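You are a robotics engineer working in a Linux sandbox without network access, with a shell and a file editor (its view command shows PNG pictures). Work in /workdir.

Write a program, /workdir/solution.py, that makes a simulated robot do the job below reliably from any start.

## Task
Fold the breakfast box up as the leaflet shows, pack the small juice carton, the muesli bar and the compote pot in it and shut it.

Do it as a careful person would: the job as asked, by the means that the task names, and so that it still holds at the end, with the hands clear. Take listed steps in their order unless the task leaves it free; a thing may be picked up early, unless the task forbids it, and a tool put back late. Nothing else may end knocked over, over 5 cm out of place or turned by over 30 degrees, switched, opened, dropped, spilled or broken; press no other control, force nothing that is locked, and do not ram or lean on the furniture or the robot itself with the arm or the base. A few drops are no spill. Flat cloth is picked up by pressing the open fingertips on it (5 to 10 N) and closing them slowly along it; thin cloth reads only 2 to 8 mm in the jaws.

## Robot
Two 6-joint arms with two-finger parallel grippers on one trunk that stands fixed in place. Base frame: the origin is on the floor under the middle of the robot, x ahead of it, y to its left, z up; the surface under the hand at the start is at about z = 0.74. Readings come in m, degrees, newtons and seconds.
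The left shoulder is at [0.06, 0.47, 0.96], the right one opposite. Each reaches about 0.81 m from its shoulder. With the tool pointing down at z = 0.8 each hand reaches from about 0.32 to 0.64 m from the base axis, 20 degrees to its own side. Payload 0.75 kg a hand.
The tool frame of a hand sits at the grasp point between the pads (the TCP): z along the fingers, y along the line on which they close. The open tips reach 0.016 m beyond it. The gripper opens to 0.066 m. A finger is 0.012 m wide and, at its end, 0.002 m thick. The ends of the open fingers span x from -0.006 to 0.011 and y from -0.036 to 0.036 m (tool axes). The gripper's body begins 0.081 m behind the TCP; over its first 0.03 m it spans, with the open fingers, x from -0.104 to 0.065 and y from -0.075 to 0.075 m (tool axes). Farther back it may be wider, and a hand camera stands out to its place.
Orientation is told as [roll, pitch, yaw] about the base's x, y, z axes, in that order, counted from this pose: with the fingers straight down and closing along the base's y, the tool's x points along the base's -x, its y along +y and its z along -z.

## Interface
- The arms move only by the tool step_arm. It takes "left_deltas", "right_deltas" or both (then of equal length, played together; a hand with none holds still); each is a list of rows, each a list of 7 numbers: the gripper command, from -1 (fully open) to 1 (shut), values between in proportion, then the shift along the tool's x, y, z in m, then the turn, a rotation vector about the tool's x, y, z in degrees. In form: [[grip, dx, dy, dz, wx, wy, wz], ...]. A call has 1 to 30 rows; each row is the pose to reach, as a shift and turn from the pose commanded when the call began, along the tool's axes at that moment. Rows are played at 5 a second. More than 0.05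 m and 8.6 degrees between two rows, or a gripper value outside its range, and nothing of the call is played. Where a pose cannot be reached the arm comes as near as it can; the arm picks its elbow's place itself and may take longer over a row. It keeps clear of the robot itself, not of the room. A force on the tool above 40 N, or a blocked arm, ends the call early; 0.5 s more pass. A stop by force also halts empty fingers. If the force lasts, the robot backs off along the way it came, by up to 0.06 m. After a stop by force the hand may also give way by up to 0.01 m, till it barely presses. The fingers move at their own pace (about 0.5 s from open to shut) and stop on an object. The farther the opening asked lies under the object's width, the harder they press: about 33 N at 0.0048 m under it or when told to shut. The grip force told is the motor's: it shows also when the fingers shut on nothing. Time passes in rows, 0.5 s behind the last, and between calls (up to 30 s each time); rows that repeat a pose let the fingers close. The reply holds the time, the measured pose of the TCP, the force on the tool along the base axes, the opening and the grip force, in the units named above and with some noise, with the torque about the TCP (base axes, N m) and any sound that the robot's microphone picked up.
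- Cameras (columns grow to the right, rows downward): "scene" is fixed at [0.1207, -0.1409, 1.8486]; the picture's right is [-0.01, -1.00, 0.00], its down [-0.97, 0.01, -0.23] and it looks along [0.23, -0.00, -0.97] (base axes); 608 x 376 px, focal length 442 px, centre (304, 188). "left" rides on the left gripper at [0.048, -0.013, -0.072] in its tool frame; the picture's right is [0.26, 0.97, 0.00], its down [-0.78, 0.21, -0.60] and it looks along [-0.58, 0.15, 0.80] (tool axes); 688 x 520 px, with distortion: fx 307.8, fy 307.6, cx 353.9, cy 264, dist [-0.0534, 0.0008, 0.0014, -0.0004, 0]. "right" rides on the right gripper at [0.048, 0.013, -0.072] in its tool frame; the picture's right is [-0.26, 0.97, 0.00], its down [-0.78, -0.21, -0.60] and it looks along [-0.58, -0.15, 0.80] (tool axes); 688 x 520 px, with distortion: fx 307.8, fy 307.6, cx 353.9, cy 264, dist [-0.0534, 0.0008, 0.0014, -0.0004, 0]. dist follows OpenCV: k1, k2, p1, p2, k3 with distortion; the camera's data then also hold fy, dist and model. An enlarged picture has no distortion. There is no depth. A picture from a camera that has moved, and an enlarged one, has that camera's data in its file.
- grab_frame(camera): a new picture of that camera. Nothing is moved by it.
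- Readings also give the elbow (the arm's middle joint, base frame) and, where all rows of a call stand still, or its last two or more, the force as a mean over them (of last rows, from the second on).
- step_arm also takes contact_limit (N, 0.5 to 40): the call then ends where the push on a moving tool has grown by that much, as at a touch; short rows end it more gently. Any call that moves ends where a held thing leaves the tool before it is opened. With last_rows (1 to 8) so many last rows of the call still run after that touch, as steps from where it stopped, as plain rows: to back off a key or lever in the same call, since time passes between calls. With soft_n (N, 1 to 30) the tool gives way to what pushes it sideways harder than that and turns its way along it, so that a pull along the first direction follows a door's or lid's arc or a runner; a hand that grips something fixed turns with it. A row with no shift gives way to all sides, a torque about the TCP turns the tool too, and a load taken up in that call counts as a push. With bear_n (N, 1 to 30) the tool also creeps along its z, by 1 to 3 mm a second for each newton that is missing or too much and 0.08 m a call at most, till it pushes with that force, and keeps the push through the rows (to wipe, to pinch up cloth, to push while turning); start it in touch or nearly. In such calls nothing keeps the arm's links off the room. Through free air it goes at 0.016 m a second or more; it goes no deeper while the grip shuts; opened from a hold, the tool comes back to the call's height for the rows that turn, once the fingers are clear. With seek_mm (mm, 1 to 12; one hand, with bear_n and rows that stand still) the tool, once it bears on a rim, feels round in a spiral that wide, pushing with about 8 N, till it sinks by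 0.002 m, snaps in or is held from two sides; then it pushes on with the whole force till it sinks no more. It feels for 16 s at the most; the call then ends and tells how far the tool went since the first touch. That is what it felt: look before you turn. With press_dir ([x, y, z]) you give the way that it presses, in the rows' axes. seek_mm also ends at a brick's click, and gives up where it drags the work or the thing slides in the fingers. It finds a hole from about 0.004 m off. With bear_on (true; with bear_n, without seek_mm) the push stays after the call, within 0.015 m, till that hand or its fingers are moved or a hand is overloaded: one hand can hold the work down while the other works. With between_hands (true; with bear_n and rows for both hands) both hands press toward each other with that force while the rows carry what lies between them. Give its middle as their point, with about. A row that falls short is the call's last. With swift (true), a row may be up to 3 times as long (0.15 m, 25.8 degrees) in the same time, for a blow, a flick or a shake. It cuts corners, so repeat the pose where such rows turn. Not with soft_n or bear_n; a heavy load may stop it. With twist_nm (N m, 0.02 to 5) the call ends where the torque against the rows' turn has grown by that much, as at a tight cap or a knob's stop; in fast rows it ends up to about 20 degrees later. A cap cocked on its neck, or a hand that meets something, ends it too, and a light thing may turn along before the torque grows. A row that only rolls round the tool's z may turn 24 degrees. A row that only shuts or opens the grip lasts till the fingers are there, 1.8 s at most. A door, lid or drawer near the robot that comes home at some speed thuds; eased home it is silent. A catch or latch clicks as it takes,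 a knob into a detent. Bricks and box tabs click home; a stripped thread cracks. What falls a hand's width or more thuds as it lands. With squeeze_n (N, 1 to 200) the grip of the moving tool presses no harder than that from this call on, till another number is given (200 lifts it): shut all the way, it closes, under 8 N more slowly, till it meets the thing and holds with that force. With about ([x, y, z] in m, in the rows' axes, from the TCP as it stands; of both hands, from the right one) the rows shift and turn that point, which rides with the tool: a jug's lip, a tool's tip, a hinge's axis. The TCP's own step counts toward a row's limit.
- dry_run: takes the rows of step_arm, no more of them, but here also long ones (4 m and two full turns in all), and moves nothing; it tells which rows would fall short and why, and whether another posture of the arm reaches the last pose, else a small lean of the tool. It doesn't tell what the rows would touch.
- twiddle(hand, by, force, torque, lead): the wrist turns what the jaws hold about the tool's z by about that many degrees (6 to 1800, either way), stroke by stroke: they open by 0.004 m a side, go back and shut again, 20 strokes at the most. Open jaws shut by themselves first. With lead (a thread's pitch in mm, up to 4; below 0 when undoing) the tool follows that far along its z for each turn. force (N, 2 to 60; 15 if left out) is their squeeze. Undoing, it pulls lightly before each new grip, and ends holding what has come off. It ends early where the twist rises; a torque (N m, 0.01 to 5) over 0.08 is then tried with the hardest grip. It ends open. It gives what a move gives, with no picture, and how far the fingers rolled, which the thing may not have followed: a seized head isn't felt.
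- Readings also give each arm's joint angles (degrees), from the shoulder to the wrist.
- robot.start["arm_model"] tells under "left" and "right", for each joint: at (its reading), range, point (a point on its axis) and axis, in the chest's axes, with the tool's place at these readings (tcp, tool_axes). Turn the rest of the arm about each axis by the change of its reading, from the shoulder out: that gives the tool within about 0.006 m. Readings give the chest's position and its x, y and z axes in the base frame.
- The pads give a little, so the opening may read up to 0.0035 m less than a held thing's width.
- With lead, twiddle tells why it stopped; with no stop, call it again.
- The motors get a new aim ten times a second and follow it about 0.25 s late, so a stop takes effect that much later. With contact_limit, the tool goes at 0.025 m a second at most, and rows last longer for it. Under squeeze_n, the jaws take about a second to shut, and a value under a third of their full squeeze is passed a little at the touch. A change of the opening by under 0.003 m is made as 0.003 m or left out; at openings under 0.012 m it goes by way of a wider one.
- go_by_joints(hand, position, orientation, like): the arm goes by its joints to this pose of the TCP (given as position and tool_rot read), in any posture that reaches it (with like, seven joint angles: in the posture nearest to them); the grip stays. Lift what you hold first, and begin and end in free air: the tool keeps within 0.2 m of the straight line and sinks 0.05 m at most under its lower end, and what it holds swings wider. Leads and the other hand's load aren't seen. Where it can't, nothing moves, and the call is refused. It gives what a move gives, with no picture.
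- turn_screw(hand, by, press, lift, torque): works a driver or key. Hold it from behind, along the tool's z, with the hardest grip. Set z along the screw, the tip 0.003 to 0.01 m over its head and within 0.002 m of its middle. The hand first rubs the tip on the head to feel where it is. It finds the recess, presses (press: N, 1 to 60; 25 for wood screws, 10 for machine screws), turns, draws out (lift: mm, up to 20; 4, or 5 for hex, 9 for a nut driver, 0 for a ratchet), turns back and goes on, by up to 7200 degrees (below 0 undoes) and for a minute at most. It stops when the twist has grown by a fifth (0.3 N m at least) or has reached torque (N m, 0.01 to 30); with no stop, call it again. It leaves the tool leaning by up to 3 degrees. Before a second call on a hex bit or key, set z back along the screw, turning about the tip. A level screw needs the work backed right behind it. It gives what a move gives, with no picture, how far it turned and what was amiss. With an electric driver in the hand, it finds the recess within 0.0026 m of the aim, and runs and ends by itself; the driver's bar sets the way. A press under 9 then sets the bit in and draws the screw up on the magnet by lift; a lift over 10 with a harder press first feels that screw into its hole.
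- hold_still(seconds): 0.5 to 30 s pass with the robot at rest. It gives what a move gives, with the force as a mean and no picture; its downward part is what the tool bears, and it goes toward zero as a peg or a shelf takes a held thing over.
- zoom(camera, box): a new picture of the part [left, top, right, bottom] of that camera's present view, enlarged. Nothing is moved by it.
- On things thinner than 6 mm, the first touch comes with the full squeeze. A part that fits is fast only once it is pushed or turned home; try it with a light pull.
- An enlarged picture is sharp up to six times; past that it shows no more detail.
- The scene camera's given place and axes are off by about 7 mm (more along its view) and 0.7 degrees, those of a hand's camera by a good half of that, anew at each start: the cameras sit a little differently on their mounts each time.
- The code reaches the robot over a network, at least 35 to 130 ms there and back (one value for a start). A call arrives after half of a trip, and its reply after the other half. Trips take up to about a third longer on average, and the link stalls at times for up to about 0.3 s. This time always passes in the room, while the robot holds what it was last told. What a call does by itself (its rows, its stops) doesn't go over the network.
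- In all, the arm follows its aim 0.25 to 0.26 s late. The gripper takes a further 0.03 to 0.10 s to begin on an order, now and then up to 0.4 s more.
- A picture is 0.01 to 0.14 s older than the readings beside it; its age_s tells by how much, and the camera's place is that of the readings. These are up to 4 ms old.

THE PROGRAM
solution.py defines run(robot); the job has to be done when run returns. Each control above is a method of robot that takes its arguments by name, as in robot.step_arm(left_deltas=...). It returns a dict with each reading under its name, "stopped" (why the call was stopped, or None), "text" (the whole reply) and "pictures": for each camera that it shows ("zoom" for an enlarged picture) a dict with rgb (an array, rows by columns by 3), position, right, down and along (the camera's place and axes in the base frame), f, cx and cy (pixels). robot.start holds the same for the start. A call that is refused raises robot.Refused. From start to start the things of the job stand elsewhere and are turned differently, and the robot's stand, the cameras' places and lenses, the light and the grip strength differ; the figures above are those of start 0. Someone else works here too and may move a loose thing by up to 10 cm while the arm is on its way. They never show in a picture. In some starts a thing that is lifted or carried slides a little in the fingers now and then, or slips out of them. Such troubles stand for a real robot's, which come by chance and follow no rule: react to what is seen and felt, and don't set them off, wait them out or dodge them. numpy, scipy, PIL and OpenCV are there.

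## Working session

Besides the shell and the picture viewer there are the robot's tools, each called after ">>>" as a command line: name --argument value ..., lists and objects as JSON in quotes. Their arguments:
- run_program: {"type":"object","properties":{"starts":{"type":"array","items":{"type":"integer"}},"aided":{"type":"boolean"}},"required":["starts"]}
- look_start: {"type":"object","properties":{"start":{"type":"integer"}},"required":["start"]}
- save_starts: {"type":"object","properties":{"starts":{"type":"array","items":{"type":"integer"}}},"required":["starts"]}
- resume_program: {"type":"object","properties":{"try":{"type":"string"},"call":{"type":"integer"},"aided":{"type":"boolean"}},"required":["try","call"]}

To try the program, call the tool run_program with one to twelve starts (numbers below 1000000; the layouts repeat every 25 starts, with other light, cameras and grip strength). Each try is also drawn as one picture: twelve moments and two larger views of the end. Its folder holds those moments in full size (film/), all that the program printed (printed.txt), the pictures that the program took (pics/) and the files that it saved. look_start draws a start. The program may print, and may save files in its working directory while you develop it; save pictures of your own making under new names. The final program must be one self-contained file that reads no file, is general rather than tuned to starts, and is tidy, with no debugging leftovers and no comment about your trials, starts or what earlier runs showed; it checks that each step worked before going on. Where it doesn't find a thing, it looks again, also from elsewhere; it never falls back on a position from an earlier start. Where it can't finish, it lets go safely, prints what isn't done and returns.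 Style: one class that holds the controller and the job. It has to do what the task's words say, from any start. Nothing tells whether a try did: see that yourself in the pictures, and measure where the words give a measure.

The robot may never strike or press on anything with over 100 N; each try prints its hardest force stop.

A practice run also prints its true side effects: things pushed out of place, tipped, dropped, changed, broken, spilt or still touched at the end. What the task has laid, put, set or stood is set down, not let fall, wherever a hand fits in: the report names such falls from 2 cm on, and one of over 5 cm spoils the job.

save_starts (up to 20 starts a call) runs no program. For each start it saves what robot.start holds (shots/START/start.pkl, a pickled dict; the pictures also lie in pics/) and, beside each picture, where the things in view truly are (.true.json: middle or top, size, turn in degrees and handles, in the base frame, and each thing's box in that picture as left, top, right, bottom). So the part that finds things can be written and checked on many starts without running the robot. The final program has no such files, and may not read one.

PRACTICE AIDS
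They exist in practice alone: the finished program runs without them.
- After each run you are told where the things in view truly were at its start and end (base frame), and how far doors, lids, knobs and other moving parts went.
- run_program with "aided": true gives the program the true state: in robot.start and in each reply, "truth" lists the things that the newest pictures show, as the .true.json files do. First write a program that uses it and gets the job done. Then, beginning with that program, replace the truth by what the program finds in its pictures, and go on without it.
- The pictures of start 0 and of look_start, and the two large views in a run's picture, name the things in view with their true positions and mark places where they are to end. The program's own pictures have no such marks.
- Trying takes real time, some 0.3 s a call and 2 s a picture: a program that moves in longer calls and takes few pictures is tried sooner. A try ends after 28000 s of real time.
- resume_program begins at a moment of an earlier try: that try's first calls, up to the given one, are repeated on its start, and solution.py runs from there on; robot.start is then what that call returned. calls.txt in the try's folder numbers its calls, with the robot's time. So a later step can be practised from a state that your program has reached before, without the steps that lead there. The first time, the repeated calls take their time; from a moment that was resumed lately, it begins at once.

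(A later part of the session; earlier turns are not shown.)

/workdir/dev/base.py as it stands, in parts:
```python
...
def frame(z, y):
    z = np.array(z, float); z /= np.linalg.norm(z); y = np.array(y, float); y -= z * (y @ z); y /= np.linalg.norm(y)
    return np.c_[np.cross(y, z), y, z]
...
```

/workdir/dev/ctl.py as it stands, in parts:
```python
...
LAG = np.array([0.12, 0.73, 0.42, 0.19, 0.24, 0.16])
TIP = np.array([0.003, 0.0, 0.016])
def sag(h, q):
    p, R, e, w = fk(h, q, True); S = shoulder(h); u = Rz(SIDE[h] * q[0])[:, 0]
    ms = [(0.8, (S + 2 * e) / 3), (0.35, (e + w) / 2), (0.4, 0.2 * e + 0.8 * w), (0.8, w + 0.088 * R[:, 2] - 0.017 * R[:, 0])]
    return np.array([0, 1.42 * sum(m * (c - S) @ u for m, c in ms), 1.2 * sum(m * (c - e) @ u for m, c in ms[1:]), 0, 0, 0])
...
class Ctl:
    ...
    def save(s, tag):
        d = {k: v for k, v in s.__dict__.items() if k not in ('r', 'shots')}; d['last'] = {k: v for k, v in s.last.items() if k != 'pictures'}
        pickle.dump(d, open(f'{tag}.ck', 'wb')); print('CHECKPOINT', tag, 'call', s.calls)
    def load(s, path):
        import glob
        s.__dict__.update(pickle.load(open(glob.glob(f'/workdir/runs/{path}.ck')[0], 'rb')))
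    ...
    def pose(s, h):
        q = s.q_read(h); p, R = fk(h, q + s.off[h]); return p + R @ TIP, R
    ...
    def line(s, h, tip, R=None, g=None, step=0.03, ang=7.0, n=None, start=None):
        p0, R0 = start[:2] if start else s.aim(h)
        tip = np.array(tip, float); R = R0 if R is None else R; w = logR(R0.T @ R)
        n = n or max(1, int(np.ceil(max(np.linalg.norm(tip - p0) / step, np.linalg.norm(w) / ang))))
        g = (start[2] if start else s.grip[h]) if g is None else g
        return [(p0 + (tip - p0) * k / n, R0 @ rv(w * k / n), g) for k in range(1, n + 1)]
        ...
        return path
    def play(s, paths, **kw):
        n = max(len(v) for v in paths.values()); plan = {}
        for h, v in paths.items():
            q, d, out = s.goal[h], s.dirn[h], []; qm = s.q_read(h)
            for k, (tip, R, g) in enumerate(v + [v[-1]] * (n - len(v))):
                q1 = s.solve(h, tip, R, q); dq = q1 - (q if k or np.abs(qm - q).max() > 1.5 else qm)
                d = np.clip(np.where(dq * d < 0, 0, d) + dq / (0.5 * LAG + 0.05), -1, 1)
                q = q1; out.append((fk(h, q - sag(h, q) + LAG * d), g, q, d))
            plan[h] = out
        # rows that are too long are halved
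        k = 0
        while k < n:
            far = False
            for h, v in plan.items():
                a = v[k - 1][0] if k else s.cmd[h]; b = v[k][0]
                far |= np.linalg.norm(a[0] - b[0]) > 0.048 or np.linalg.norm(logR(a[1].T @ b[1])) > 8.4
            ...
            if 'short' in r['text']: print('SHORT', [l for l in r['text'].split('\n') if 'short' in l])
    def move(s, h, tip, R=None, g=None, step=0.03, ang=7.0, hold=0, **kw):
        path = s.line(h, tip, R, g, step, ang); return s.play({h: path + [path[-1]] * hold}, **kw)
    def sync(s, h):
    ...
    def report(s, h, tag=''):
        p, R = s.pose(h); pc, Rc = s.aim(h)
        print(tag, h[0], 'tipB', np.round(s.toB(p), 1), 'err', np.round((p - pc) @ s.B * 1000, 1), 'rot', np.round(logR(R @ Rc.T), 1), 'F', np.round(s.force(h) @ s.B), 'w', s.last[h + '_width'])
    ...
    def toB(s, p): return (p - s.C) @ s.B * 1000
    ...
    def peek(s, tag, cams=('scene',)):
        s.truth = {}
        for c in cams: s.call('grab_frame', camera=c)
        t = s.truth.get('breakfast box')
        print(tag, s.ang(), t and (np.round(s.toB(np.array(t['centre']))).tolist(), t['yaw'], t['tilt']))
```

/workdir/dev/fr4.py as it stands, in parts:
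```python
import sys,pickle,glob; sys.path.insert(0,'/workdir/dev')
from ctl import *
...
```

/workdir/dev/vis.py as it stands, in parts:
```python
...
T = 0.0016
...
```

```bash
cd /workdir
python3 - <<'E'
s=open('/workdir/dev/ctl.py').read()
s=s.replace("TIP = np.array","STIFF = np.array([86, 190, 190, 30, 80, 8.0])\nTIP = np.array")
s=s.replace("def play(s, paths, **kw):","def play(s, paths, push=None, **kw):")
s=s.replace("""                q = q1; out.append((fk(h, q - sag(h, q) + LAG * d), g, q, d))""",
"""                q = q1; give = 0
                if push and h in push:
                    F = np.array(push[h], float); F = F if F.ndim == 1 else F[min(k, len(F) - 1)]
                    give = np.degrees(jac(h, q, TIP)[:3].T @ F / STIFF)
                    if np.abs(dq).max() < 0.3: d = np.clip(give / LAG * 2, -1, 1)
                out.append((fk(h, q - sag(h, q) + LAG * d + give), g, q, d))""")
s=s.replace("""def move(s, h, tip, R=None, g=None, step=0.03, ang=7.0, hold=0, **kw):
        path = s.line(h, tip, R, g, step, ang); return s.play({h: path + [path[-1]] * hold}, **kw)""",
"""def move(s, h, tip, R=None, g=None, step=0.03, ang=7.0, hold=0, push=None, **kw):
        path = s.line(h, tip, R, g, step, ang); return s.play({h: path + [path[-1]] * hold}, push=None if push is None else {h: push}, **kw)""")
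open('/workdir/dev/ctl.py','w').write(s)
E
cat > solution.py <<'E'
import sys; sys.path.insert(0,'/workdir/dev')
from ctl import *
def run(robot):
    s=Ctl(robot); s.load('011*/cal')
    B,W=s.B,s.W
    RL=frame(B@[0.3,0,-1],B@[-1,0,0])
    s.move('left',W(0,0,60),RL,g=1)
    s.move('left',W(0,0,8),step=0.015); s.move('left',W(0,0,2)); s.report('left')
    s.move('left',s.pose('left')[0],push=[0,0,-12]); s.report('left')
    a=np.radians(78)
    RR=frame(B@[-np.cos(a),0,-np.sin(a)],B@[-1,0,0]); o=RR[:,1]*0.033; h='right'
    def rep(tag): s.report(h,np.round(s.toB(s.pose(h)[0]-o),1)); s.peek(tag,('right',))
    s.move(h,W(231,0,100)+o,RR)
    s.move(h,W(231,0,8)+o,RR,step=0.015); rep('above')
    s.move(h,W(231,0,1)+o); rep('touch')
    z0=s.toB(s.pose(h)[0]-o)[2]
    s.move(h,W(226,0,z0)+o,push=[0,0,-1]); rep('in')
    s.move(h,W(226,0,z0)+o,push=B@[-5,0,0]); rep('press')
    for th in (3,8,15,25):
        t=np.radians(th); u=np.array([np.cos(t),0,np.sin(t)])
        s.move(h,W(168.6+57.4*u[0],0,z0+57.4*u[2])+o,push=B@(-5*u)); rep(th)
    s.save('lift')
E
```

```text
(no output)
```

>>> resume_program --try "011_start14" --call 29 --aided true

```text
start 14: the program ran to its end; ended at 64 s after 21 calls; force stops 0; side effects: takeaway is still touched; picture: runs/013_start14/film.png
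truly, at the start (base frame, m): breakfast box middle [0.292, 0.058, 0.741], turned -88.0 degrees; small juice carton middle [0.486, -0.257, 0.756], turned 114.0 degrees; breakfast box inside top [0.296, 0.058, 0.742], turned -88.0 degrees; muesli bar middle [0.459, 0.269, 0.749], turned 77.0 degrees; compote pot middle [0.666, -0.156, 0.757], turned 39.0 degrees; breakfast box right outer wall middle [0.297, -0.077, 0.741], turned to 0.0 degrees (shut 90.0, open 0.0); breakfast box right wall top middle [0.298, -0.108, 0.741], turned to 0.0 degrees (shut 90.0, open 0.0); breakfast box left outer wall middle [0.288, 0.193, 0.741], turned to 0.0 degrees (shut 90.0, open 0.0); breakfast box right inner wall middle [0.299, -0.139, 0.741], turned to 0.0 degrees (shut 90.0, open 0.0); breakfast box right front ear middle [0.211, -0.074, 0.741], turned to -0.0 degrees (shut 90.0, open 0.0); breakfast box left back ear middle [0.374, 0.19, 0.741], turned to 0.0 degrees (shut 90.0, open 0.0); breakfast box left wall top middle [0.287, 0.224, 0.741], turned to 0.0 degrees (shut 90.0, open 0.0); breakfast box left inner wall middle [0.286, 0.255, 0.741], turned to 0.0 degrees (shut 90.0, open 0.0); breakfast box right back ear middle [0.383, -0.069, 0.741], turned to 0.0 degrees (shut 90.0, open 0.0); breakfast box left front ear middle [0.202, 0.184, 0.741], turned to -0.0 degrees (shut 90.0, open 0.0); breakfast box back wall middle [0.38, 0.061, 0.741], turned to -0.0 degrees (shut 90.0, open 0.0)
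truly, at the end (base frame, m): breakfast box middle [0.293, 0.057, 0.741], turned -88.0 degrees; small juice carton middle [0.486, -0.257, 0.756], turned 114.0 degrees; breakfast box inside top [0.297, 0.057, 0.742], turned -88.0 degrees; muesli bar middle [0.459, 0.269, 0.749], turned 77.0 degrees; compote pot middle [0.666, -0.156, 0.757], turned 39.0 degrees; breakfast box right inner wall middle [0.3, -0.14, 0.742], turned to 1.0 degrees (shut 90.0, open 0.0); breakfast box right wall top middle [0.299, -0.109, 0.741], turned to 0.9 degrees (shut 90.0, open 0.0); breakfast box right outer wall middle [0.298, -0.078, 0.741], turned to 0.3 degrees (shut 90.0, open 0.0); breakfast box back wall middle [0.381, 0.06, 0.741], turned to 0.0 degrees (shut 90.0, open 0.0); breakfast box front wall middle [0.206, 0.054, 0.741], turned to 0.0 degrees (shut 90.0, open 0.0); breakfast box right front ear middle [0.211, -0.075, 0.741], turned to 0.0 degrees (shut 90.0, open 0.0); breakfast box right back ear middle [0.383, -0.069, 0.741], turned to 0.0 degrees (shut 90.0, open 0.0); breakfast box left outer wall middle [0.288, 0.192, 0.741], turned to 0.0 degrees (shut 90.0, open 0.0); breakfast box left back ear middle [0.374, 0.189, 0.741], turned to 0.0 degrees (shut 90.0, open 0.0); breakfast box left front ear middle [0.203, 0.183, 0.741], turned to 0.0 degrees (shut 90.0, open 0.0); breakfast box left wall top middle [0.287, 0.223, 0.741], turned to -0.0 degrees (shut 90.0, open 0.0)
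truly, parts that move: breakfast box right outer wall turns from 90 (shut) to 0 (open) degrees: 0 at the start, 0 to 1.1 on the way, 0.3 at the end; breakfast box right wall top turns from 90 (shut) to 0 (open) degrees: 0 at the start, 0 to 2.8 on the way, 0.9 at the end; breakfast box left outer wall turns from 90 (shut) to 0 (open) degrees: 0 at the start, 0 to 0 on the way, 0 at the end; breakfast box right inner wall turns from 90 (shut) to 0 (open) degrees: 0 at the start, 0 to 2.8 on the way, 1 at the end; breakfast box right front ear turns from 90 (shut) to 0 (open) degrees: -0 at the start, -0 to -0 on the way, 0 at the end; breakfast box left back ear turns from 90 (shut) to 0 (open) degrees: 0 at the start, 0 to 0 on the way, 0 at the end; breakfast box left wall top turns from 90 (shut) to 0 (open) degrees: 0 at the start, 0 to 0 on the way, -0 at the end; breakfast box left inner wall turns from 90 (shut) to 0 (open) degrees: 0 at the start, 0 to 0 on the way, 0 at the end
 l tipB [ 0.4 -0.2  2.8] err [ 0.4 -0.2  0.8] rot [0.1 0.2 0.2] F [-8. -5.  5.] w 0.0
 l tipB [ 0.4 -0.3  2.6] err [ 0.  -0.1 -0.2] rot [0.2 0.1 0.1] F [ 6.  3. 18.] w 0.0
[232.1  -0.    7.6] r tipB [199.8  -0.   14.5] err [ 1.1 -0.  -0.4] rot [-0.2 -0.2 -0.4] F [-1.  3.  4.] w 0.0659
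above {} ([2.0, 0.0, 1.0], -88.0, 0)
[232.1  -1.5   1.3] r tipB [199.9  -1.5   8.2] err [ 1.1 -1.5  0.3] rot [-0.2  0.3 -0.2] F [ 11. -10.  12.] w 0.0659
touch {} ([2.0, 0.0, 1.0], -88.0, 0)
[232.1  -1.1   1.1] r tipB [199.8  -1.1   8. ] err [ 6.1 -1.1 -0.2] rot [-0.5  0.6 -0.8] F [ 13. -10.  14.] w 0.0659
in {} ([2.0, 0.0, 1.0], -88.0, 0)
[225.9   1.4   1.8] r tipB [193.6   1.4   8.7] err [-0.1  1.4  0.5] rot [ 0.1  0.1 -0.1] F [ 9. -5.  6.] w 0.0659
press {} ([1.0, 0.0, 1.0], -88.0, 0)
[225.7   2.2   4.1] r tipB [193.4   2.2  11. ] err [-0.3  2.2 -0.2] rot [ 0.2  0.  -0.3] F [-2.  7. -8.] w 0.0659
3 {'Router wall': 1} ([1.0, 0.0, 1.0], -88.0, 0)
[225.4   2.4   9.8] r tipB [193.1   2.4  16.7] err [-0.1  2.4  0.5] rot [ 0.4 -0.1 -0.4] F [-2.  7. -8.] w 0.0659
8 {'Rinner wall': 3, 'Rwall top': 3, 'Router wall': 1} ([1.0, 0.0, 1.0], -88.0, 0)
[215.9  -2.3  18.5] r tipB [183.6  -2.3  25.4] err [-8.2 -2.3  2.3] rot [ 0.8 -0.2  0.1] F [ 0. -1. -8.] w 0.0659
15 {'Rinner wall': 1, 'Rwall top': 1} ([1.0, 0.0, 1.0], -88.0, 0)
[215.3  -2.2  26.3] r tipB [183.1  -2.2  33.2] err [-5.3 -2.2  0.7] rot [ 0.8 -0.1  0.1] F [-0.  1. -8.] w 0.0659
25 {'Rinner wall': 1, 'Rwall top': 1} ([1.0, 0.0, 1.0], -88.0, 0)
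CHECKPOINT lift call 50
```

```bash
cd /workdir; ls; wc -l dev/*.py; cat solution.py
```

```text
dev
pics
runs
shots
solution.py
start0
  100 dev/base.py
   20 dev/cal1.py
   30 dev/cal2.py
  170 dev/ctl.py
   14 dev/fr.py
   19 dev/fr2.py
   14 dev/fr3.py
   12 dev/fr4.py
    8 dev/montage.py
   21 dev/rect0.py
   15 dev/show.py
  138 dev/vis.py
  561 total
import sys; sys.path.insert(0,'/workdir/dev')
from ctl import *
def run(robot):
    s=Ctl(robot); s.load('011*/cal')
    B,W=s.B,s.W
    RL=frame(B@[0.3,0,-1],B@[-1,0,0])
    s.move('left',W(0,0,60),RL,g=1)
    s.move('left',W(0,0,8),step=0.015); s.move('left',W(0,0,2)); s.report('left')
    s.move('left',s.pose('left')[0],push=[0,0,-12]); s.report('left')
    a=np.radians(78)
    RR=frame(B@[-np.cos(a),0,-np.sin(a)],B@[-1,0,0]); o=RR[:,1]*0.033; h='right'
    def rep(tag): s.report(h,np.round(s.toB(s.pose(h)[0]-o),1)); s.peek(tag,('right',))
    s.move(h,W(231,0,100)+o,RR)
    s.move(h,W(231,0,8)+o,RR,step=0.015); rep('above')
    s.move(h,W(231,0,1)+o); rep('touch')
    z0=s.toB(s.pose(h)[0]-o)[2]
    s.move(h,W(226,0,z0)+o,push=[0,0,-1]); rep('in')
    s.move(h,W(226,0,z0)+o,push=B@[-5,0,0]); rep('press')
    for th in (3,8,15,25):
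        t=np.radians(th); u=np.array([np.cos(t),0,np.sin(t)])
        s.move(h,W(168.6+57.4*u[0],0,z0+57.4*u[2])+o,push=B@(-5*u)); rep(th)
    s.save('lift')
```

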